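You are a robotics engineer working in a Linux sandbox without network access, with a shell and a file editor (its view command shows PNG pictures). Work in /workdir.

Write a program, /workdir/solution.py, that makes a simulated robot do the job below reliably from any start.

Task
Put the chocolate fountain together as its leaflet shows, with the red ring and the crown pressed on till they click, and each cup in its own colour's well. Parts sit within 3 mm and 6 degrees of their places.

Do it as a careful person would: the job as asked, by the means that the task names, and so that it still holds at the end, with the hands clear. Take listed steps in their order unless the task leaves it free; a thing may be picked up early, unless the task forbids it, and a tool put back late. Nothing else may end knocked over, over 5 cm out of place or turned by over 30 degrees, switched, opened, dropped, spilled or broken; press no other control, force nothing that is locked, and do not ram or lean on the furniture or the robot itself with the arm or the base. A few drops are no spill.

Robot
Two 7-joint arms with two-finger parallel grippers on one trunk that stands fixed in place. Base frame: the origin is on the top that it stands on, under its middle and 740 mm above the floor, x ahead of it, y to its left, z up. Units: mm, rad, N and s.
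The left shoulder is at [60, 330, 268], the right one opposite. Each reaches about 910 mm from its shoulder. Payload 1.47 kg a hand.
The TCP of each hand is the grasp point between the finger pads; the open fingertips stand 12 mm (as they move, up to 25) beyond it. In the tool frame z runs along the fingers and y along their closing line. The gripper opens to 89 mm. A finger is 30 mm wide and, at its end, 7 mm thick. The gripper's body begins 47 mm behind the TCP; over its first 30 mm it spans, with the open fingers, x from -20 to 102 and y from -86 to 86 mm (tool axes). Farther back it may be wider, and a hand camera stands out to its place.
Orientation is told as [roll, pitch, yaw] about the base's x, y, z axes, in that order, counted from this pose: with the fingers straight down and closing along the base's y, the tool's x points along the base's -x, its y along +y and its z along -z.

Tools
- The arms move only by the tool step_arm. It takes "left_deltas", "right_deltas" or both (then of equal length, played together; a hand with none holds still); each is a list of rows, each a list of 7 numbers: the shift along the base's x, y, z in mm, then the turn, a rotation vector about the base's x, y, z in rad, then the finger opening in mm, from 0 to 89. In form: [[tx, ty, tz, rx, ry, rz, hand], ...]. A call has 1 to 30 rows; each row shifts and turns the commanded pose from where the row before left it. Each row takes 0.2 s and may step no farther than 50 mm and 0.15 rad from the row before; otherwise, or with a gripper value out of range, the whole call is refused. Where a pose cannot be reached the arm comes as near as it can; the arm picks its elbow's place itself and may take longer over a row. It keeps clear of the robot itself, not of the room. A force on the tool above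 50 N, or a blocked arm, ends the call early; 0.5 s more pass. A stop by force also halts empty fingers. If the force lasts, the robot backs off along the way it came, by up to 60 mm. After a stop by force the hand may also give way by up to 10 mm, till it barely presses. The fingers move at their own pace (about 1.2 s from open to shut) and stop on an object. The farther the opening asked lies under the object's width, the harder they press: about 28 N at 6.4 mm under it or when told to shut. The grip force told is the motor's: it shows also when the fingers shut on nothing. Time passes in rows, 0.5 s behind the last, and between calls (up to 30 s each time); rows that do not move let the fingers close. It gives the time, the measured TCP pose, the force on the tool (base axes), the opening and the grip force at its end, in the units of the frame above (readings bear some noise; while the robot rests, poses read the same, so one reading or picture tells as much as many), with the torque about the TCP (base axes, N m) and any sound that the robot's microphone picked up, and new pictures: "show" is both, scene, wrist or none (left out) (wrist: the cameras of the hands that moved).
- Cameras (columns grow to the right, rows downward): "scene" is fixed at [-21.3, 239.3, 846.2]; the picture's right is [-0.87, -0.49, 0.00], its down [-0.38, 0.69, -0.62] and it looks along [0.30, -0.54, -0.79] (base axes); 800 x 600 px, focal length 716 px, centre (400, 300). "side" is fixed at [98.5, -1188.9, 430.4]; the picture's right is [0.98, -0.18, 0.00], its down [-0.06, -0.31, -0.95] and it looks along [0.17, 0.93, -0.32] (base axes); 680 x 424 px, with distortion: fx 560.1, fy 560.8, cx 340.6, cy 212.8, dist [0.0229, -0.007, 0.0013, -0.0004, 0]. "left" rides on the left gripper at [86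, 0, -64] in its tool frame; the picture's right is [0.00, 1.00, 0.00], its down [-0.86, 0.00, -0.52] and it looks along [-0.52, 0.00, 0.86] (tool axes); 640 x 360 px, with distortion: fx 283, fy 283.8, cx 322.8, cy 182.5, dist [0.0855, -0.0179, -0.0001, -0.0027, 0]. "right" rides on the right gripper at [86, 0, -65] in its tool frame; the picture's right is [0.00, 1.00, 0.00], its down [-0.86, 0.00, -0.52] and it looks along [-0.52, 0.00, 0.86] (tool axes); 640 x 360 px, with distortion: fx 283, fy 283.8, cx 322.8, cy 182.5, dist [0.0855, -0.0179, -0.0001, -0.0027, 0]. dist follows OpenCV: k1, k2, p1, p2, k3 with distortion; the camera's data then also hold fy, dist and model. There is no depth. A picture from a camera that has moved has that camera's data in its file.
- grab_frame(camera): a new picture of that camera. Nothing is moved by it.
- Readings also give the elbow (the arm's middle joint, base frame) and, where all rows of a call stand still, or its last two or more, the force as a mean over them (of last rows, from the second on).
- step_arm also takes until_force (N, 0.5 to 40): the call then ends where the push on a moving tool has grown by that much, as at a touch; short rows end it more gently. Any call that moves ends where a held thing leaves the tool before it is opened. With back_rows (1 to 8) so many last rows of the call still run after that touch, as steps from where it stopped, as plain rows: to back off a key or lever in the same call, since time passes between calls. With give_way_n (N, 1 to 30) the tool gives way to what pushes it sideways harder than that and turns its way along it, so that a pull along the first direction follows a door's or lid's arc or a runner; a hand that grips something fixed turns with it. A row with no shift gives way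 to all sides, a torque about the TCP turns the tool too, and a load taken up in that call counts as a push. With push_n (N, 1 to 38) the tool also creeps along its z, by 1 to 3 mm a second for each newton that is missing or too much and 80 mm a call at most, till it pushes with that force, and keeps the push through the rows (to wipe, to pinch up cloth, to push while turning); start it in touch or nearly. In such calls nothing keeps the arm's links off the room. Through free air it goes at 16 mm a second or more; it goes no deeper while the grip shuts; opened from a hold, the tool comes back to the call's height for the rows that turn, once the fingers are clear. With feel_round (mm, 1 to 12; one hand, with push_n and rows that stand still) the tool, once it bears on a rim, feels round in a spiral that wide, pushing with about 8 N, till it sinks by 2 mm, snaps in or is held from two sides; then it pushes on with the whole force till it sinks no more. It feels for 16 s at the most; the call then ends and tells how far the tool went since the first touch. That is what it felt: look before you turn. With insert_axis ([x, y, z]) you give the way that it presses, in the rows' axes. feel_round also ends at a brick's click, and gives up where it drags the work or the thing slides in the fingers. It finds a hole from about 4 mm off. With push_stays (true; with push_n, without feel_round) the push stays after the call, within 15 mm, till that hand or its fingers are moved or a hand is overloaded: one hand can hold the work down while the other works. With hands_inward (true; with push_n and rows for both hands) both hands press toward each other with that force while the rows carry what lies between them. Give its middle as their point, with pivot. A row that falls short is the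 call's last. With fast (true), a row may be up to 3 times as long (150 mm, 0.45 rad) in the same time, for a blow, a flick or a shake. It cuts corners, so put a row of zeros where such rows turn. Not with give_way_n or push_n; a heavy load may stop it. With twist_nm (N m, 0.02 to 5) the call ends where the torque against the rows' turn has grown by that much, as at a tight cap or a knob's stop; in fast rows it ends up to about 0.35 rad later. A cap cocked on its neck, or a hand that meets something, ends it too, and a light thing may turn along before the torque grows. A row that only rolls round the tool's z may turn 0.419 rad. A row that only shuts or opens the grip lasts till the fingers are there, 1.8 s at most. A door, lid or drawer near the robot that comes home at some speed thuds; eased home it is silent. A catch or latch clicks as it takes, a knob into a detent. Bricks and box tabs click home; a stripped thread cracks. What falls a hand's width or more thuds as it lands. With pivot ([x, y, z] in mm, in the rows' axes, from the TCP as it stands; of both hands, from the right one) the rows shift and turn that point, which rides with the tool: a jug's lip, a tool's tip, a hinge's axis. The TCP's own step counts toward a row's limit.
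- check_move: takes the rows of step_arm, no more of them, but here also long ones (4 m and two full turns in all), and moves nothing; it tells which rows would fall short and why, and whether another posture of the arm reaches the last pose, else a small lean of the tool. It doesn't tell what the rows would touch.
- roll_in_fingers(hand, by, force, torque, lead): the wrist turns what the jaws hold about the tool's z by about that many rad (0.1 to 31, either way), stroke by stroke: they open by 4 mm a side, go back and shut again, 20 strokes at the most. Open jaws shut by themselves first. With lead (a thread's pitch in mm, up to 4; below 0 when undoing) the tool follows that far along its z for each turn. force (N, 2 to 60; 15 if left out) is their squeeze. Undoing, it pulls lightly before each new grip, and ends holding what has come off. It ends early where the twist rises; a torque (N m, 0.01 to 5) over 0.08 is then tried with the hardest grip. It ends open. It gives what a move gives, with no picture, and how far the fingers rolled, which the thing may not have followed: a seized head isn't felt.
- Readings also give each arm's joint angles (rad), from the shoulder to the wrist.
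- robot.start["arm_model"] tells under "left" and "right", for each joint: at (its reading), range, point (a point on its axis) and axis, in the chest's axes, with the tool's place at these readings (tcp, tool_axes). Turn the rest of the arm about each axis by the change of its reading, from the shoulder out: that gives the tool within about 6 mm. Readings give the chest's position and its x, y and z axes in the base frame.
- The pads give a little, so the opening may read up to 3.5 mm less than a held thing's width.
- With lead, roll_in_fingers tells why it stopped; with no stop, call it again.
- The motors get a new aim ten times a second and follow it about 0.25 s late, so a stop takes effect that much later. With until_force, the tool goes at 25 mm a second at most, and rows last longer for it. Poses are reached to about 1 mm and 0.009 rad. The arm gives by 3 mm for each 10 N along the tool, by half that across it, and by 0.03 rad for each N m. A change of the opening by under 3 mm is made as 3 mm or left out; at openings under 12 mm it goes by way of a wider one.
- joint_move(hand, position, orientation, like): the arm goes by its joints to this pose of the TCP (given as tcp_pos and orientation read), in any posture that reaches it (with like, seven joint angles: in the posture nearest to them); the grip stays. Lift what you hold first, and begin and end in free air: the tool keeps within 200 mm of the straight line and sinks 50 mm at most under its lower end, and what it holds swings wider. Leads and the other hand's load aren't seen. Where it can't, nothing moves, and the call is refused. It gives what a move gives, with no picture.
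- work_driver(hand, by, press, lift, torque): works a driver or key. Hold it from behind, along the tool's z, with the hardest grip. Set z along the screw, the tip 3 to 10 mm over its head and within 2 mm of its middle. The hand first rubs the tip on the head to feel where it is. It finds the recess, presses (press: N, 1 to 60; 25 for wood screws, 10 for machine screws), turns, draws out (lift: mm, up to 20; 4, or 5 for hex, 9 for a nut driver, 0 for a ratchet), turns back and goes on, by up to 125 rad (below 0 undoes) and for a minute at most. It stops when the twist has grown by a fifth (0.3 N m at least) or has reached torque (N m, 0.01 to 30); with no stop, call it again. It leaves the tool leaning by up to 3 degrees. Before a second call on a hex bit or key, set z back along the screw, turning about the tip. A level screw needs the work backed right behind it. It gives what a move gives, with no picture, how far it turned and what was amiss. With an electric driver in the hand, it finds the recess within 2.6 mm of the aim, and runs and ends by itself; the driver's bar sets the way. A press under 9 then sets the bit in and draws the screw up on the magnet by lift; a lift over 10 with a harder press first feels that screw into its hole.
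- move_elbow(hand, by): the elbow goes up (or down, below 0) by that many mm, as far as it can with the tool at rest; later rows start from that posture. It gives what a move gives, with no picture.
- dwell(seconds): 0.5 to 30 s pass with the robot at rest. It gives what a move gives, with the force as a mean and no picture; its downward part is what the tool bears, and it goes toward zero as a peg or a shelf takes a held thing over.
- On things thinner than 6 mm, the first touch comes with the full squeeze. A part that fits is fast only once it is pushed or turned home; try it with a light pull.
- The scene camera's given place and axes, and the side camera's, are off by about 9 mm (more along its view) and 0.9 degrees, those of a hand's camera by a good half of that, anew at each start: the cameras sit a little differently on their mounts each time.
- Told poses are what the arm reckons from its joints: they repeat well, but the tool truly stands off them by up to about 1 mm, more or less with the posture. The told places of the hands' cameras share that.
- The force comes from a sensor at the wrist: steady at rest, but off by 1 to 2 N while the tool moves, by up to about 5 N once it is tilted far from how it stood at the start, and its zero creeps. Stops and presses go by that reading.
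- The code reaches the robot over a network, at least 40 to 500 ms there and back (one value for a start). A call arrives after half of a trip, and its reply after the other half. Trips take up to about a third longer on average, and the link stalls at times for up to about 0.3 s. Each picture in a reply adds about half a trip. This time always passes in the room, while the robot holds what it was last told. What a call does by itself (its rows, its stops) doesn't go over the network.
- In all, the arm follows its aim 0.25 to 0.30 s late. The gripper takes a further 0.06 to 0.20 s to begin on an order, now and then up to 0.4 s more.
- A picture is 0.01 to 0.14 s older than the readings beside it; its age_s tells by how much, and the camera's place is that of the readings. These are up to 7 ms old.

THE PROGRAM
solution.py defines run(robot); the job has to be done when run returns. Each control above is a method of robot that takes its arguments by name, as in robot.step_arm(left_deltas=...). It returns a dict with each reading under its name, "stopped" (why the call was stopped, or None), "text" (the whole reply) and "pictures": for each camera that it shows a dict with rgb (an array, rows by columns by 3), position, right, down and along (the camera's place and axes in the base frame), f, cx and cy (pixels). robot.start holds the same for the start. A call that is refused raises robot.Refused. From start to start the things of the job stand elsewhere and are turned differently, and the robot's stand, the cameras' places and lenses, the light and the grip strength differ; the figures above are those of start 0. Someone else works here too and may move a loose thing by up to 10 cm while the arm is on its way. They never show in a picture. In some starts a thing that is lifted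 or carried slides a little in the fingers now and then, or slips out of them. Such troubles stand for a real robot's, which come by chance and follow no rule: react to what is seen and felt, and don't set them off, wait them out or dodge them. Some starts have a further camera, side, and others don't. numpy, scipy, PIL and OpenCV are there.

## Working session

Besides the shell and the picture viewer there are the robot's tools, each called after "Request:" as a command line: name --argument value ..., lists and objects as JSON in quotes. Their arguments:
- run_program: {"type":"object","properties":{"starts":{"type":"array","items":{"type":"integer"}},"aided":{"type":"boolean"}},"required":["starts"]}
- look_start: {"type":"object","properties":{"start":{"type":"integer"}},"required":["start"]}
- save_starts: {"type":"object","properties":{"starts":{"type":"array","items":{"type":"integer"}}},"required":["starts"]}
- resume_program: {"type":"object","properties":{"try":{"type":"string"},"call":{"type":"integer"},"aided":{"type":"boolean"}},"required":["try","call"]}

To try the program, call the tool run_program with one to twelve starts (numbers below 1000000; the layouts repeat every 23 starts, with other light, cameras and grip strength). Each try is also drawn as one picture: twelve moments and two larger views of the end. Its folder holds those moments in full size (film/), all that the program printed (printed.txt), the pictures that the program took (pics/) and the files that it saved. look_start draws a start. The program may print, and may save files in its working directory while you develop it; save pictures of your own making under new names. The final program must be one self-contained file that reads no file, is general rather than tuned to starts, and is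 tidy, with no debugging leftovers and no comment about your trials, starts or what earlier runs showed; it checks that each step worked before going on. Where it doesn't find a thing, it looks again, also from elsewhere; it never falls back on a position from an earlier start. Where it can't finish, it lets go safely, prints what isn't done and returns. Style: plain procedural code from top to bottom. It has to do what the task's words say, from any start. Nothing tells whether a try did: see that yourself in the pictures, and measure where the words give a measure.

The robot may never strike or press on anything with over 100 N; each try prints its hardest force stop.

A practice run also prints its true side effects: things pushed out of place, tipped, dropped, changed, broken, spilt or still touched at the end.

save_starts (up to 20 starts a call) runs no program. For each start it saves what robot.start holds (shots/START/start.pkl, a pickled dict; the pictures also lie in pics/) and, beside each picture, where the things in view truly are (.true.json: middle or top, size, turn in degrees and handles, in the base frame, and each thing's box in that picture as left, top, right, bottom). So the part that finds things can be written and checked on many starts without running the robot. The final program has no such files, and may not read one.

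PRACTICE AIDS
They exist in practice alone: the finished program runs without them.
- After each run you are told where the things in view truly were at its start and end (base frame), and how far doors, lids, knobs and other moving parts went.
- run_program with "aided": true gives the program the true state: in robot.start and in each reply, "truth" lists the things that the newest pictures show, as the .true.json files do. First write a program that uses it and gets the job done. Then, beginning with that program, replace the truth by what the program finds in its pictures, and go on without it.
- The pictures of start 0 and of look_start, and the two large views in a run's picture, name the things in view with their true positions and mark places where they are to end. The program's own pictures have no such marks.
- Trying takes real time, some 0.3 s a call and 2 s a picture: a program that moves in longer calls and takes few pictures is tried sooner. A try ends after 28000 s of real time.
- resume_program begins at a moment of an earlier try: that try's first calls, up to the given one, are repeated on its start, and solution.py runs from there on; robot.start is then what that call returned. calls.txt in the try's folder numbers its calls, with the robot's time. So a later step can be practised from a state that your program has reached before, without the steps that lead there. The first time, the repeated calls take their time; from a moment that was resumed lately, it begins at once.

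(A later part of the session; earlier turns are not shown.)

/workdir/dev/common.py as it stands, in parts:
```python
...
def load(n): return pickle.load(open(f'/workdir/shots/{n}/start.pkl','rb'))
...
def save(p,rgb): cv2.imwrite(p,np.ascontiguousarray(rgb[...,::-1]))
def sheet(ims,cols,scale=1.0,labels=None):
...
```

```bash
cd /workdir && ls && cat src/a_motion.py
```

```text
dev
pics
runs
shots
solution.py
src
start0
"""Assemble the chocolate fountain with the right arm and its hand camera. Units: mm, rad, N."""
import cv2
import numpy as np
from scipy.optimize import least_squares
from scipy.spatial.transform import Rotation

UP = np.array([0.0, 0.0, 1.0])
FINGERS_DOWN = np.diag([-1.0, 1.0, -1.0])

# ---------------------------------------------------------------- the arm

SHOULDER = {"left": np.array([60.0, 330, 268]), "right": np.array([60.0, -330, 268])}
MIRROR = {"left": np.array([-1, 1, -1, 1, -1, 1, -1]), "right": np.ones(7)}
UPPER_ARM = np.array([52.5, 0, 293])
FOREARM = np.array([-77.5, 0, 342.5])
WRIST_TO_TCP = np.array([-76, 0, 246.8])
JOINT_LOW = np.array([-2.95, -1.75, -2.95, 0.3, -2.95, -1.55, -2.92])
JOINT_HIGH = np.array([2.95, 1.75, 2.95, 3.0, 2.95, 2.9, 2.92])
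# Capsules round the links: link, one end, other end, radius.
CAPSULES = [
    (0, (0, 0, -260), (0, 0, -130), 55),
    (1, (0, 5, -108), (0, -8, 0), 56), (1, (0, 0, -40), (0, 31, 0), 52),
    (2, (0, 76, 0), (0, 74, 100), 52), (2, (0, 60, 105), (0, 0, 110), 48), (2, (0, 0, 40), (0, 0, 170), 44),
    (3, (0, 0, 170), (52, 5, 293), 46),
    (4, (0, 5, 0), (0, -70, 0), 43), (4, (0, -65, 0), (-70, -50, 70), 36), (4, (-77, 0, 90), (-77, 0, 170), 42),
    (5, (0, 0, -170), (0, -55, -70), 38), (5, (0, -55, -70), (0, -55, 0), 32),
    (6, (0, -40, 0), (5, 7, 0), 42), (6, (0, 0, 0), (-76, 0, 0), 38), (6, (-76, 0, -10), (-76, 0, 80), 39),
]
ARM_BALLS = np.array([(link, *point, radius) for link, a, b, radius in CAPSULES
                      for point in np.linspace(a, b, int(np.linalg.norm(np.subtract(a, b)) / 32) + 2)])
ARM_LINK = ARM_BALLS[:, 0].astype(int)
SELF_MARGIN = 15

state = {"random": np.random.default_rng(0)}


def turn(axis, angle):
    """Rotation matrices about the x (0), y (1) or z (2) axis."""
    angle = np.asarray(angle, float)
    i, j = (axis + 1) % 3, (axis + 2) % 3
    out = np.zeros(angle.shape + (3, 3))
    out[..., axis, axis] = 1
    out[..., i, i] = out[..., j, j] = np.cos(angle)
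    out[..., j, i] = np.sin(angle)
    out[..., i, j] = -np.sin(angle)
    return out


def link_frames(q, hand="right"):
    """Origins and axes of the foot, the six links and the tool."""
    q = np.asarray(q, float) * MIRROR[hand] + [0, 0, 0, 0, 0, 0, np.pi]
    axes = [turn(2, 0 * q[..., 0])]
    for j in range(7):
        axes.append(axes[-1] @ turn(1 if j % 2 else 2, q[..., j]))
    shoulder = SHOULDER[hand] + 0 * q[..., :3]
    elbow = shoulder + axes[3] @ UPPER_ARM
    wrist = elbow + axes[4] @ FOREARM
    tcp = wrist + axes[6] @ WRIST_TO_TCP
    return np.stack([shoulder] * 4 + [elbow, wrist, wrist, tcp], -2), np.stack(axes, -3)


def postures(tcp, axes):
    """Postures of the right arm for each of these tool poses, with the index of the pose that each reaches."""
    q7 = np.linspace(-2.85, 2.85, 58)
    link6 = axes[:, None] @ turn(2, -q7 - np.pi)
    d = np.einsum("nkji,nj->nki", link6, SHOULDER["right"] - tcp) + WRIST_TO_TCP
    a, b = np.linalg.norm(UPPER_ARM), np.linalg.norm(FOREARM)
    bend = np.arccos(UPPER_ARM[2] / a) + np.arccos(FOREARM[2] / b)
    found = []
    with np.errstate(invalid="ignore"):
        q4 = np.arccos(((d * d).sum(-1) - a * a - b * b) / (2 * a * b)) + bend
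        u = -FOREARM - turn(1, -q4) @ UPPER_ARM
        roll = np.arcsin(-d[..., 1] / u[..., 0])
        for q5 in (roll, np.pi - roll):
            q6 = np.arctan2(u[..., 0] * np.cos(q5), u[..., 2]) - np.arctan2(d[..., 0], d[..., 2])
            m = link6 @ turn(1, -q6) @ turn(2, -q5) @ turn(1, -q4)
            for s in (1, -1):
                found.append(np.stack([np.arctan2(s * m[..., 1, 2], s * m[..., 0, 2]), s * np.arccos(m[..., 2, 2]),
                                       np.arctan2(s * m[..., 2, 1], -s * m[..., 2, 0]), q4, q5, q6, q7 + 0 * q4], -1))
        q = (np.concatenate(found, 1) + np.pi) % (2 * np.pi) - np.pi
    allowed = ((q > JOINT_LOW) & (q < JOINT_HIGH)).all(-1)
    return q[allowed], np.nonzero(allowed)[0]


def follow(q, shift):
    """The postures after the tool has been shifted with the least motion of the joints."""
    steps = int(np.abs(shift).max() / 15) + 1
    goal = link_frames(q)[0][:, 7] + shift
    for left in range(steps, 0, -1):
        origins, axes = link_frames(q)
        spin = np.stack([axes[:, j + 1, :, 1 if j % 2 else 2] for j in range(7)], 1)
        jacobian = np.concatenate([np.cross(spin, origins[:, 7:] - origins[:, 1:]), 300 * spin], -1)
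        wanted = np.hstack([(goal - origins[:, 7]) / left, 0 * goal])[..., None]
        q = q + (jacobian @ np.linalg.solve(jacobian.swapaxes(1, 2) @ jacobian + 10 * np.eye(6), wanted))[..., 0]
    return q


def tip_reach(opening):
    """How far the fingertips stand beyond the TCP."""
    return np.sqrt(55 ** 2 - (opening / 2 - 9) ** 2) - 30


def finger_balls(opening):
    tip, y = tip_reach(opening), opening / 2
    one = [(x, y + 3.5, tip - z, 3.5) for x in (-12, 0, 12) for z in (3, 13, 24, 36)]
    one += [(0, y + 5.5, tip - z, 7) for z in (17, 29, 41)] + [(x, y + 3, tip - 52, 7) for x in (-8, 8)]
    return np.vstack([one, np.array(one) * [1, -1, 1, 1]])


def palm_balls(opening):
    tip, y = tip_reach(opening), opening / 2
    side = [(0, y + 17, tip - 55, 9), (0, y + 31, tip - 72, 13), (0, y + 18, tip - 83, 10), (-9, 39, -58, 10),
            (9, 39, -58, 10), (0, 28, -69, 22), (0, 22, -95, 28), (0, 13, -125, 33)]
    middle = [(0, 0, -69, 22), (-37, 0, -88, 20), (-37, 0, -103, 20), (89, 0, -73, 17), (70, 0, -97, 10),
              (52, 0, -108, 10), (0, 0, -160, 39)]
    return np.vstack([side, np.array(side) * [1, -1, 1, 1], middle])


def carried(balls, origin, axes):
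    """Balls given in a moving frame, in the base frame."""
    centres = origin[..., None, :] + balls[:, :3] @ axes.swapaxes(-1, -2)
    return np.concatenate([centres, balls[:, 3:] + 0 * centres[..., :1]], -1)


def arm_balls(q, hand="right"):
    origins, axes = link_frames(q, hand)
    local = ARM_BALLS[:, 1:] * [1, -1 if hand == "left" else 1, 1, 1]
    return np.concatenate([carried(local[ARM_LINK == k], origins[..., k, :], axes[..., k, :, :]) for k in range(7)], -2)


def gap_between(a, b):
    """Least gap between two sets of balls."""
    a, b = a.astype(np.float32), b.astype(np.float32)
    p, q = a[..., :3], b[..., :3]
    square = (p * p).sum(-1)[..., None] + (q * q).sum(-1)[..., None, :] - 2 * p @ q.swapaxes(-1, -2)
    return (np.sqrt(np.abs(square)) - a[..., 3:] - b[..., None, :, 3]).min((-1, -2))


def gap_to_room(balls, cylinders):
    """Least gap from balls to upright cylinders (x, y, radius, top) and to the leaflets."""
    x, y, z, radius = np.moveaxis(balls.astype(np.float32), -1, 0)
    gap = np.full(x.shape, 999, np.float32)
    for cx, cy, r, top in np.array(cylinders, np.float32).reshape(-1, 4):
        side, over = np.hypot(x - cx, y - cy) - r, z - top
        gap = np.minimum(gap, np.where((side > 0) & (over > 0), np.hypot(side, over), np.maximum(side, over)))
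    for foot_x, foot_y, half_width in state["leaflets"]:
        face = (foot_x - x) * 0.85 + z * 0.53
        gap = np.minimum(gap, np.maximum(np.maximum(face, z - 270), np.abs(y - foot_y) - half_width))
        gap = np.minimum(gap, np.maximum(foot_x + 160 - x, z - 380))
    return (gap - radius).min(-1)


def hand_clearance(tcp, axes, opening, cylinders, load=None):
    """Clearance of the hand and what it holds; the palm has to stay well above the table as well."""
    palm, fingers = carried(palm_balls(opening), tcp, axes), carried(finger_balls(opening), tcp, axes)
    gap = np.minimum(gap_to_room(palm, cylinders), gap_to_room(fingers, cylinders) + 6)
    if load is not None:
        gap = np.minimum(gap, gap_to_room(carried(load, tcp, axes), cylinders))
    return np.minimum(gap, (palm[..., 2] - palm[..., 3]).min(-1) - 8)


def arm_clearance(q, opening, cylinders, load=None):
    """Clearance of the right arm from the room, from itself and from the left arm."""
    origins, axes = link_frames(q)
    arm = arm_balls(q)
    hand = np.vstack([palm_balls(opening), finger_balls(opening)[::3]] + ([] if load is None else [load]))
    hand = carried(hand, origins[:, 7], axes[:, 7])
    moving = arm[:, ARM_LINK >= 2]
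    wrist = np.concatenate([arm[:, ARM_LINK == 6], hand], 1)
    own = np.min([gap_between(arm[:, ARM_LINK <= 3], wrist), gap_between(arm[:, ARM_LINK <= 2], arm[:, ARM_LINK == 5]),
                  gap_between(arm[:, ARM_LINK <= 1], arm[:, ARM_LINK == 4])], 0)
    other = gap_between(np.concatenate([moving[:, ::2], hand[:, :23]], 1), state["left arm"])
    limits = np.minimum(q - JOINT_LOW, JOINT_HIGH - q).min(-1)
    return np.min([gap_to_room(moving, cylinders) - 12, (moving[..., 2] - moving[..., 3]).min(-1) - 35,
                   own - SELF_MARGIN, other - 35, 8 + 200 * limits], 0)


def best_posture(axes, lines, opening, cylinders, enough, penalty=0):
    """Of several tool orientations, each with its line of points, the one that the arm follows most freely.

    Returns its clearance, its index, and the postures along its line."""
    room = hand_clearance(lines, axes[:, None], opening, cylinders).min(1)
    penalty = penalty + 0 * room
    kept = np.argsort(penalty - np.minimum(room, enough))[:60]
    q, index = postures(lines[kept, 0], axes[kept])
    if not len(q):
        return -999, 0, None
    index = kept[index]
    awkward = 0.5 * np.abs(q - joints()).sum(1) + np.abs(q[:, [2, 4]]).sum(1)
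    cost = 0.5 * awkward + penalty[index]
    gap = np.minimum(room[index], arm_clearance(q, opening, cylinders))
    kept = np.argsort(cost - np.minimum(gap, enough))[:150]
    path, index, gap, cost = [q[kept]], index[kept], gap[kept], cost[kept]
    for k in range(1, lines.shape[1]):
        path.append(follow(path[-1], lines[index, k] - lines[index, k - 1]))
        missed = np.linalg.norm(link_frames(path[-1])[0][:, 7] - lines[index, k], axis=1)
        gap = np.where(missed < 4, np.minimum(gap, arm_clearance(path[-1], opening, cylinders)), -999)
    best = np.argmin(cost - np.minimum(gap, enough))
    return gap[best], index[best], np.array(path)[:, best]


# ---------------------------------------------------------------- moving

def joints():
    return np.array(state["reading"]["right_joint angles"], float)


def tool_pose(hand="right"):
    reading = state["reading"]
    return (np.array(reading[hand + "_tcp_pos"], float),
            Rotation.from_euler("xyz", reading[hand + "_orientation"]).as_matrix() @ FINGERS_DOWN)


def rows_for(shift, spin, opening, step):
    count = int(max(np.linalg.norm(shift) / step, np.linalg.norm(spin) / 0.1)) + 1
    return [[*(np.r_[shift, spin] / count).tolist(), float(opening)]] * count


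def play(robot, rows, hand="right", **options):
    """Plays rows; tells whether they ran to their end."""
    for k in range(0, len(rows), 30):
        state["reading"] = robot.step_arm(**{hand + "_deltas": rows[k:k + 30]}, **options)
        state["heard"] += str(state["reading"].get("heard", ""))
        if state["reading"]["stopped"]:
            return False
    return True


def move_to(robot, tcp, axes=None, step=25, **options):
    """Moves the right tool in a straight line; tells whether nothing stopped it."""
    here, here_axes = tool_pose()
    spin = np.zeros(3) if axes is None else Rotation.from_matrix(axes @ here_axes.T).as_rotvec()
    return play(robot, rows_for(tcp - here, spin, state["opening"], step), **options)


def settle_at(robot, tcp, axes):
    """Corrects the tool's pose till the readings agree with it."""
    for _ in range(3):
        here, here_axes = tool_pose()
        if np.linalg.norm(here - tcp) < 0.5 and np.abs(here_axes - axes).max() < 0.005:
            break
        move_to(robot, tcp, axes, step=10)
    return np.linalg.norm(tool_pose()[0] - tcp) < 2


def set_opening(robot, opening):
    state["opening"] = opening
    play(robot, [[0, 0, 0, 0, 0, 0, float(opening)]])


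def park_left_arm(robot):
    here = tool_pose("left")[0]
    lift = np.array([0, 0, max(380 - here[2], 0)])
    away = np.array([300, 430, 380]) - here - lift
    play(robot, rows_for(lift, np.zeros(3), 89, 40) + rows_for(away, np.zeros(3), 89, 40), "left")
    q = state["reading"]["left_joint angles"]
    state["left arm"] = np.vstack([arm_balls(q, "left"), carried(palm_balls(89), *tool_pose("left"))])[::2]


def route_clearance(route, cylinders, load):
    """Clearance along a route through joint space; more is asked of its middle than of its ends."""
    q = np.vstack([np.linspace(a, b, int(np.abs(b - a).max() / 0.07) + 2) for a, b in zip(route, route[1:])])
    origins, axes = link_frames(q)
    tcp, opening = origins[:, 7], state["reading"]["right_gripper_width"]
    from_ends = np.minimum(*(np.linalg.norm(origins[:, 4:] - origins[k, 4:], axis=-1).max(1) for k in (0, -1)))
    hand = hand_clearance(tcp, axes[:, 7], opening, cylinders, load)
    arm = arm_clearance(q, opening, cylinders, load)
    low = carried(finger_balls(opening) if load is None else load, tcp, axes[:, 7])
    height = (low[..., 2] - low[..., 3]).min(1)
    slack = np.inf
    for gap, wanted in ((hand, 35), (arm, 10), (height, 150)):
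        floor = min(gap[0], gap[-1], wanted) - 3
        slack = min(slack, (gap - np.minimum(floor + 0.15 * np.maximum(from_ends - 40, 0), wanted - 3)).min())
    return slack


def find_route(start, goal, cylinders, load):
    """A clear route through joint space, by way of one or two more postures if need be."""
    random = state["random"]
    route, slack = [start, goal], route_clearance([start, goal], cylinders, load)
    for k in range(1500):
        if slack >= 0:
            break
        if k % 2 and len(route) > 2:
            vias = [via + random.normal(0, 0.1, 7) for via in route[1:-1]]
        else:
            vias = [start + t * (goal - start) + random.normal(0, min(0.15 + k / 300, 0.9), 7)
                    for t in ([0.5] if k % 4 else [0.2, 0.8])]
        trial = [start, *np.clip(vias, JOINT_LOW, JOINT_HIGH), goal]
        trial_slack = route_clearance(trial, cylinders, load)
        if trial_slack > slack:
            route, slack = trial, trial_slack
    if len(route) > 2: print("   route", k, round(float(slack), 1))
    return route if slack > -8 else None


def step_joints(robot, q):
    """One move by the joints; tells whether the arm arrived in that posture."""
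    origins, axes = link_frames(q)
    orientation = Rotation.from_matrix(axes[7] @ FINGERS_DOWN).as_euler("xyz")
    try:
        state["reading"] = robot.joint_move(hand="right", position=origins[7].tolist(),
                                            orientation=orientation.tolist(), like=q.tolist())
    except robot.Refused:
        print("   refused", joints().round(2), q.round(2))
        return False
    if np.abs(joints() - q).max() > 0.15: print("   landed off", (joints() - q).round(2), q.round(2), state["reading"]["stopped"])
    return True


def travel(robot, goal, cylinders, load=None):
    """Goes to a posture in short moves by the joints; plans anew where the arm strays from the route."""
    route = None
    for _ in range(40):
        route = route or find_route(joints(), goal, cylinders, load)
        if route is None:
            return False
        here, target = route[:2]
        length = np.abs(target - here)[:6].max() + 1e-6
        for stride in (0.8, 0.4, 0.55, 0.25, 0.12):
            share = 1 / np.ceil(length / stride)
            route[0] = here + share * (target - here)
            if step_joints(robot, route[0]):
                break
        else:
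            return False
        if state["reading"]["stopped"]:
            return False
        if np.abs(joints() - route[0]).max() > 0.3:
            if share == 1 and len(route) == 2:
                return False
            route = None
        elif share == 1:
            route = route[1:]
            if len(route) == 1:
                return True
    return False
```

```bash
cd /workdir && cat solution.py && cat dev/x.py && cat dev/common.py && cat dev/p.sh && ls dev runs runs/018_start23
```

```text
import sys; sys.path.insert(0,'/workdir/dev')
from x import *
VIEWS=[(130,-560,180),(400,-560,-90),(270,-420,-30),(440,-300,0),(270,-220,40),(130,-90,150),(450,-70,90),(300,110,10)]
def run(robot):
    state.update(reading=robot.start,leaflets=[(480,-150,800)],heard='',opening=0)
    park_left_arm(robot); set_opening(robot,0)
    cyl=[(-20,0,70,900),(250,-250,900,140)]
    for x,y,az in VIEWS:
        d=np.radians([0,15,-15,30,-30,45,-45,180,165,195,150,210])
        AA=turn(2,np.radians(az)+d)@turn(1,0.45)@FINGERS_DOWN
        lines=(np.array([x,y,390])-AA@[86,0,-65])[:,None]
        g,i,P=best_posture(AA,lines,0,cyl,20,np.abs(d)*5); print(round(float(g)),i,P.round(2))
        print(travel(robot,P[0],cyl)); snap(robot,'survey')
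import sys,pickle; sys.path[:0]=['/workdir/dev','/workdir/src']
from a_motion import *
LOG=[]
def snap(robot,tag,cam='right'):
    r=robot.grab_frame(camera=cam); p=dict(r['pictures'][cam]); p.update(tag=tag,cam=cam,state={k:v for k,v in state['reading'].items() if k!='pictures'},truth=r.get('truth'))
    LOG.append(p); pickle.dump(LOG,open('log.pkl','wb'))
    return p
def tell(tag):
    r=state['reading']; extra=[l for l in r['text'].split('\n') if not l.startswith(('left','right_','chest','clock'))]
    print(tag,r['clock'],r['right_tcp_pos'],r['right_orientation'],'F',r['right_force'],'T',r['right_wrist_torque'],'w',r['right_gripper_width'],r['right_finger_force'],r['stopped'],extra)
def tru(p,name):
    print('   truth',[(t['name'],t['centre'],t.get('tilt'),t.get('yaw'),t.get('foot_top_z')) for t in p['truth'] or [] if name in t['name']])
YAW=np.radians(np.arange(0,360,10)); A=turn(2,YAW)@FINGERS_DOWN
def station(robot,p,hs,opening,cyl,load=None,tcyl=None):
    lines=np.array(p,float)+np.array(hs)[:,None]*UP+0*A[:,None,:,2]
    g,i,P=best_posture(A,lines,opening,cyl,15); print('plan',round(float(g),1),i,P[-1].round(2))
    ok=travel(robot,P[-1],tcyl or cyl,load); print('travel',ok,(joints()-P[-1]).round(2))
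    assert ok
    settle_at(robot,lines[i,-1],A[i]); return A[i]
import pickle, json, glob, os, numpy as np, cv2
def load(n): return pickle.load(open(f'/workdir/shots/{n}/start.pkl','rb'))
def truth(n):
    T={}
    out=[]
    for f in sorted(glob.glob(f'/workdir/shots/{n}/pics/*.true.json')):
        for t in json.load(open(f))['things']:
            if not any(o['name']==t['name'] and o['centre']==t['centre'] for o in out): out.append(t)
    return out
def save(p,rgb): cv2.imwrite(p,np.ascontiguousarray(rgb[...,::-1]))
def sheet(ims,cols,scale=1.0,labels=None):
    ims=[cv2.resize(i,None,fx=scale,fy=scale,interpolation=cv2.INTER_AREA if scale<1 else cv2.INTER_CUBIC) for i in ims]
    h=max(i.shape[0] for i in ims); w=max(i.shape[1] for i in ims)
    rows=(len(ims)+cols-1)//cols
    S=np.zeros((rows*h,cols*w,3),np.uint8)
    for k,i in enumerate(ims):
        r,c=divmod(k,cols); S[r*h:r*h+i.shape[0],c*w:c*w+i.shape[1]]=i
        if labels: cv2.putText(S,str(labels[k]),(c*w+4,r*h+18),0,0.6,(0,255,0),2)
    return S
sed -e 's/\["right joints allow[^"]*"/[/' -e 's/stopped in row \([0-9]*\) (right hand): the force[^"[]*/STOP\1 /g' /workdir/runs/$1*/printed.txt | cut -c1-${2:-260}
dev:
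__pycache__
armmodel.py
body.py
cal100.pkl
cal100b.pkl
cal100c.pkl
common.py
explib.py
feas.py
fitself.py
kin.py
meas.py
meas2.py
meas3.py
mech1.py
mech2.py
mech3.py
ov.py
p.sh
rect.py
x.py

runs:
003_start2
004_start0
005_start0
006_start0
007_start1
008_start15
009_start100
010_start100
011_start100
012_start100
013_start100
014_start100
015_start100
016_start100
017_start100
018_start23
018_start24
018_start25
018_start26
018_start27
018_start28
018_start29
018_start30
018_start31
018_start32
018_start33
018_start34

runs/018_start23:
calls.txt
film
film.png
log.pkl
pics
printed.txt
solution.py
```

```bash
cd /workdir && cat dev/kin.py | head -60; cat dev/meas3.py; cat dev/mech2.py; cat dev/mech3.py
```

```text
import numpy as np
SHOULDER={'left':np.array([60.,330,268]),'right':np.array([60.,-330,268])}
SIGN={'left':np.array([-1,1,-1,1,-1,1,-1.]),'right':np.ones(7)}
LO=np.array([-3.054,-2.024,-3.054,-0.052,-3.054,-1.658,-3.054]); HI=np.array([3.054,2.059,3.054,3.159,3.054,3.106,3.054])
UPPER=np.array([52.5,0,293.]); FORE=np.array([-77.5,0,342.5]); HAND=np.array([-76,0,246.8])
def rot(axis,a):
    a=np.asarray(a,float); c,s=np.cos(a),np.sin(a); R=np.zeros(a.shape+(3,3)); i,j=(axis+1)%3,(axis+2)%3
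    R[...,axis,axis]=1; R[...,i,i]=R[...,j,j]=c; R[...,i,j]=-s; R[...,j,i]=s
    return R
def fk(hand,q):
    """origins (...,8,3) and axes (...,8,3,3): foot, links 1..6, tool"""
    q=np.asarray(q,float)*SIGN[hand]
    R=[rot(2,0*q[...,0])]
    for j in range(7): R.append(R[-1]@rot(1 if j%2 else 2,q[...,j]+(np.pi if j==6 else 0)))
    s=SHOULDER[hand]+0*q[...,:3]; e=s+R[3]@UPPER; w=e+R[4]@FORE; t=w+R[6]@HAND
    return np.stack([s,s,s,s,e,w,w,t],-2),np.stack(R,-3)
def ik(hand,p,R,n=41):
    q7=np.linspace(-2.95,2.95,n)
    R6=R@rot(2,-q7-np.pi)
    d=np.einsum('nji,j->ni',R6,SHOULDER[hand]-p)+HAND
    lu,lf=np.linalg.norm(UPPER),np.linalg.norm(FORE)
    with np.errstate(invalid='ignore'):
        q4=np.arccos(((d*d).sum(1)-lu*lu-lf*lf)/(2*lu*lf))+np.arctan2(52.5,293)+np.arctan2(77.5,342.5)
        u=-FORE-rot(1,-q4)@UPPER
        a=np.arcsin(-d[:,1]/u[:,0])
    out=[]
    for q5 in (a,np.pi-a):
        q6=np.arctan2(u[:,0]*np.cos(q5),u[:,2])-np.arctan2(d[:,0],d[:,2])
        R3=R6@rot(1,-q6)@rot(2,-q5)@rot(1,-q4)
        for f in (1,-1):
            out.append(np.stack([np.arctan2(f*R3[:,1,2],f*R3[:,0,2]),f*np.arccos(R3[:,2,2].clip(-1,1)),np.arctan2(f*R3[:,2,1],-f*R3[:,2,0]),q4,q5,q6,q7],1))
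    q=np.concatenate(out)
    q=(q+np.pi-0.05)%(2*np.pi)-np.pi+0.05
    q=q*SIGN[hand]
    return q[((q>LO+0.03)&(q<HI-0.02)).all(1)]
def project(pic,P):
    v=np.asarray(P,float)-pic['position']; z=v@pic['along']; x=v@pic['right']/z; y=v@pic['down']/z
    k1,k2,p1,p2,k3=pic.get('dist',np.zeros(5)); r=x*x+y*y; k=1+k1*r+k2*r*r
    return np.stack([pic['cx']+pic['f']*(x*k+2*p1*x*y+p2*(r+2*x*x)),pic['cy']+pic.get('fy',pic['f'])*(y*k+p1*(r+2*y*y)+2*p2*x*y)],-1),z
from meas import *
k,XY0=pickle.load(open('cal100b.pkl','rb')); XY0['bowl']=(191,-45)
XY={n:np.array(v,float) for n,v in XY0.items()}
XY['base']=np.array([262.5,-318.])
for j,a in enumerate((-39,0,39)): XY['well%d'%j]=XY['base']+95*np.array([np.cos(np.radians(178.5+a)),np.sin(np.radians(178.5+a))])
G={'cup':[(20.2,34),(16.8,34)],'small':[(21.5,27),(17.75,27),(31,9.25)],'medium':[(24.3,27),(21,27),(39,9.25)],'large':[(27.3,27),(23.75,27),(48,9.25)],'bowl':[(66,28),(63.3,28)],'tower':[(14.25,136)],'crown':[(25,24),(21.75,24),(7.5,12.75)],'base':[(17,74.75),(58,50)],'well':[(21.5,18),(25,18)]}
def hough(n,xy,V,rm,zm,r0=2):
    r,z=np.meshgrid(np.arange(r0,rm,0.25),np.arange(zm,-3,-0.25)); H=np.zeros(r.shape)
    for l in V:
        a,nn=circ(corr(l,k),xy,r,z); H+=np.sqrt(strength(l,a,nn)).mean(-1)/len(V)
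    H=H-cv2.GaussianBlur(H,(0,0),8); pk=(H==cv2.dilate(H,np.ones((9,7))))&(H>0.25*H.max())
    return H.max(),[(float(r[i,j]),float(z[i,j]),round(float(H[i,j]*100))) for i,j in sorted(zip(*np.nonzero(pk)),key=lambda t:-H[t])[:12]]
from scipy.optimize import minimize
def fit(n,V,cs):
    def f(x):
        s=0
        for l in V:
            a,nn=circ(corr(l,k),x[:2],x[2::2],x[3::2]); s+=np.sqrt(strength(l,a,nn)).mean()
        return -s/len(V)
    best=None
    for d in ((0,0),(1.5,0),(-1.5,0),(0,1.5),(0,-1.5)):
        x0=np.r_[XY[n]+d,np.ravel(cs)]
        s=minimize(f,x0,method='Nelder-Mead',options=dict(initial_simplex=np.vstack([x0,x0+0.7*np.eye(len(x0))]),xatol=0.03,fatol=1e-4))
        if best is None or s.fun<best.fun: best=s
    XY[n]=best.x[:2]; print(n,best.x.round(2),round(best.fun,3))
for n in ('base','bowl','tower','well0','well1','well2'):
    V=[l for l in LOG if l['tag']==n or n[:4] in('base','well') and l['tag'] in('well','base')]
    if n[:4]=='well': V=[LOG[i] for i in (0,1,3,6,7)]
    fit(n,V,G[n.strip('012')])
    print(hough(n,XY[n],V,*{'base':(70,95),'bowl':(70,35),'tower':(32,145),'well':(30,30)}[n.strip('012')]))
for j in range(3):
    d=XY['well%d'%j]-XY['base']; print(np.hypot(*d),np.degrees(np.arctan2(d[1],d[0])))
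pickle.dump((k,XY),open('cal100c.pkl','wb'))
import sys; sys.path.insert(0,'/workdir/dev')
from x import *
def run(robot):
    state.update(reading=robot.start,leaflets=[(487,-430,210),(487,410,210)],heard=0,opening=59)
    park_left_arm(robot)
    B=np.array([261.45,-317.7]); R=tool_pose()[1]
    set_opening(robot,40); e=tip_reach(40)
    p=np.array([*B,212+e]); move_to(robot,p); settle_at(robot,p,R)
    move_to(robot,p-[0,0,10],step=1,until_force=4); tell('touch'); print(tool_pose()[0][2]-e)
    for k in range(9):
        play(robot,[[0,0,-0.5,0,0,0,40]]*3); tell('press'); print(tool_pose()[0][2]-e)
        if state['reading']['right_force'][2]>36: break
    move_to(robot,p+[0,0,50]); tru(snap(robot,'pressed'),'crown')
    W=[(191.8,-254.4),(167.7,-314.4),(187.6,-375.6)]
    stack=[(*B,66,80),(*B,52,106),(*B,43,136),(*B,35,166),(*B,25,206),(-20,0,70,600)]
    T={'pink':(200.7,-528.6,20,34),'yellow':(420,-510,20,34),'teal':(318,-459,20,34)}
    for n,j,lean,off in (('pink',0,0.7,0),('teal',2,0.7,1.5)):
        x,y,r,h=T.pop(n); cyl=list(T.values())+stack
        AA=turn(2,YAW)@turn(1,lean)@FINGERS_DOWN
        def st(p,op,load=None):
            tcp=np.array(p)-AA[:,:,2]*tip_reach(40)
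            lines=np.stack([tcp,tcp+45*UP,tcp+45*UP-60*AA[:,:,2],tcp+45*UP-130*AA[:,:,2]],1)
            g,i,P=best_posture(AA,lines,op,cyl,15); print('plan',g,i,P.round(2)); assert travel(robot,P[-1],cyl,load)
            settle_at(robot,lines[i,-1],AA[i]); snap(robot,'hover'); move_to(robot,lines[i,1]); settle_at(robot,lines[i,1],AA[i]); tell('over'); print(joints()-P[1]); return AA[i],lines[i]
        set_opening(robot,56); R,l=st((x,y,24),56)
        move_to(robot,l[0],step=5,until_force=8); settle_at(robot,l[0],R); set_opening(robot,30); tell('grip'); snap(robot,'grip')
        move_to(robot,l[1]); move_to(robot,l[-1]); tru(snap(robot,'lift'),'cup')
        R,l=st((W[j][0]+off,W[j][1],24+8),46,np.array([(0,0,30,25.)])); tru(snap(robot,'over'),'cup')
        move_to(robot,l[0]+14*UP); settle_at(robot,l[0]+14*UP,R)
        move_to(robot,l[0]-6*UP,step=2,until_force=6); tell('insert'); print('bottom',tool_pose()[0]-l[0]+8*UP); tru(snap(robot,'in'),'cup')
        set_opening(robot,47); move_to(robot,l[1]); move_to(robot,l[2]); tru(snap(robot,'left'),'cup'); move_to(robot,l[-1])
import sys; sys.path.insert(0,'/workdir/dev')
from x import *
def run(robot):
    state.update(reading=robot.start,leaflets=[(487,-430,210),(487,410,210)],heard='',opening=52)
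    park_left_arm(robot)
    B=np.array([261.45,-317.7]); cyl=[(-20,0,70,600),(317,-532,27,136),(395,-586,13,122)]; stack=[(*B,66,87)]
    w=44; z=1.5+tip_reach(w); set_opening(robot,60); x,y=231.5,-170
    for k in range(3):
        R=station(robot,(x,y,z),[0,60,120,180],60,cyl+stack)
        for h in (180,130,90,50,25):
            move_to(robot,np.array([x,y,z+h])); p=snap(robot,'hover'); t=[t for t in p['truth'] if t['name']=='sealing ring']; print(h,t)
            if t and np.hypot(t[0]['centre'][0]-x,t[0]['centre'][1]-y)>3: x,y=t[0]['centre'][:2]; break
        else: break
        move_to(robot,tool_pose()[0]*[1,1,0]+[0,0,z+180])
    settle_at(robot,np.array([x,y,z+25]),R)
    move_to(robot,np.array([x,y,z]),step=5,until_force=8); settle_at(robot,np.array([x,y,z]),R); tell('down')
    set_opening(robot,34); tell('grip'); snap(robot,'grip')
    move_to(robot,np.array([x,y,z+180])); tell('lift'); tru(snap(robot,'lift'),'ring')
    R=station(robot,(*B,66+z),[0,25,70],54,cyl,np.array([(0,0,20,22.)]),cyl+stack)
    p=np.array([*B,80+z]); move_to(robot,p); settle_at(robot,p,R); tell('above'); tru(snap(robot,'above'),'ring')
    move_to(robot,np.array([*B,62+z]),step=1.5,until_force=6); tell('insert'); print('   bottom at',tool_pose()[0][2]-z); tru(snap(robot,'in'),'ring')
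    for k in range(12):
        here=tool_pose()[0]; d=np.r_[(B-here[:2])*0.8,-2.0]
        play(robot,rows_for(d,np.zeros(3),34,1)); tell('press'); print('   bottom at',tool_pose()[0][2]-z)
        if state['heard'] or state['reading']['right_force'][2]>38: break
    tru(snap(robot,'pressed'),'ring')
    move_to(robot,tool_pose()[0]+[0,0,4],step=1); tell('relieved')
    set_opening(robot,54); move_to(robot,p+[0,0,60]); tru(snap(robot,'left'),'')
```

```bash
cd /workdir && cat > /tmp/v.py <<'E'
import sys; sys.path.insert(0,'/workdir/dev')
from common import *
for n in sys.argv[1:]:
    L=pickle.load(open(glob.glob(f'/workdir/runs/018_start{n}/log.pkl')[0],'rb'))
    save(f'/tmp/s{n}.png',sheet([p['rgb'] for p in L],2,1.0))
    print({k:v for k,v in L[0].items() if k not in('rgb','state','truth')}); print(L[0]['truth'][:3])
E
python3 /tmp/v.py 23
```

```text
{'position': array([ 131.4, -560.9,  390.3]), 'right': array([-0.0033, -1.    , -0.0023]), 'down': array([-0.9959,  0.0031,  0.0896]), 'along': array([-0.0896,  0.0026, -0.9959]), 'f': 283.0, 'cx': 322.8, 'cy': 182.5, 'fy': 283.8, 'dist': array([ 0.0855, -0.0179, -0.0001, -0.0027,  0.    ]), 'model': 'radial', 'age_s': 0.035, 'tag': 'survey', 'cam': 'right'}
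[{'name': 'fountain base', 'centre': [211.0, -206.0, 44.0], 'size': [169.0, 182.0, 87.0], 'yaw': -90.0, 'tilt': 0, 'foot_top_z': [0.0, 87.0]}, {'name': 'fountain bowl', 'centre': [190.0, -21.0, 14.0], 'size': [132.0, 132.0, 28.0], 'yaw': 172.0, 'tilt': 0, 'foot_top_z': [0.0, 28.0]}, {'name': 'fountain auger', 'centre': [283.0, -482.0, 61.0], 'size': [26.0, 27.0, 122.0], 'yaw': -94.0, 'tilt': 0, 'foot_top_z': [0.0, 122.0]}]
```

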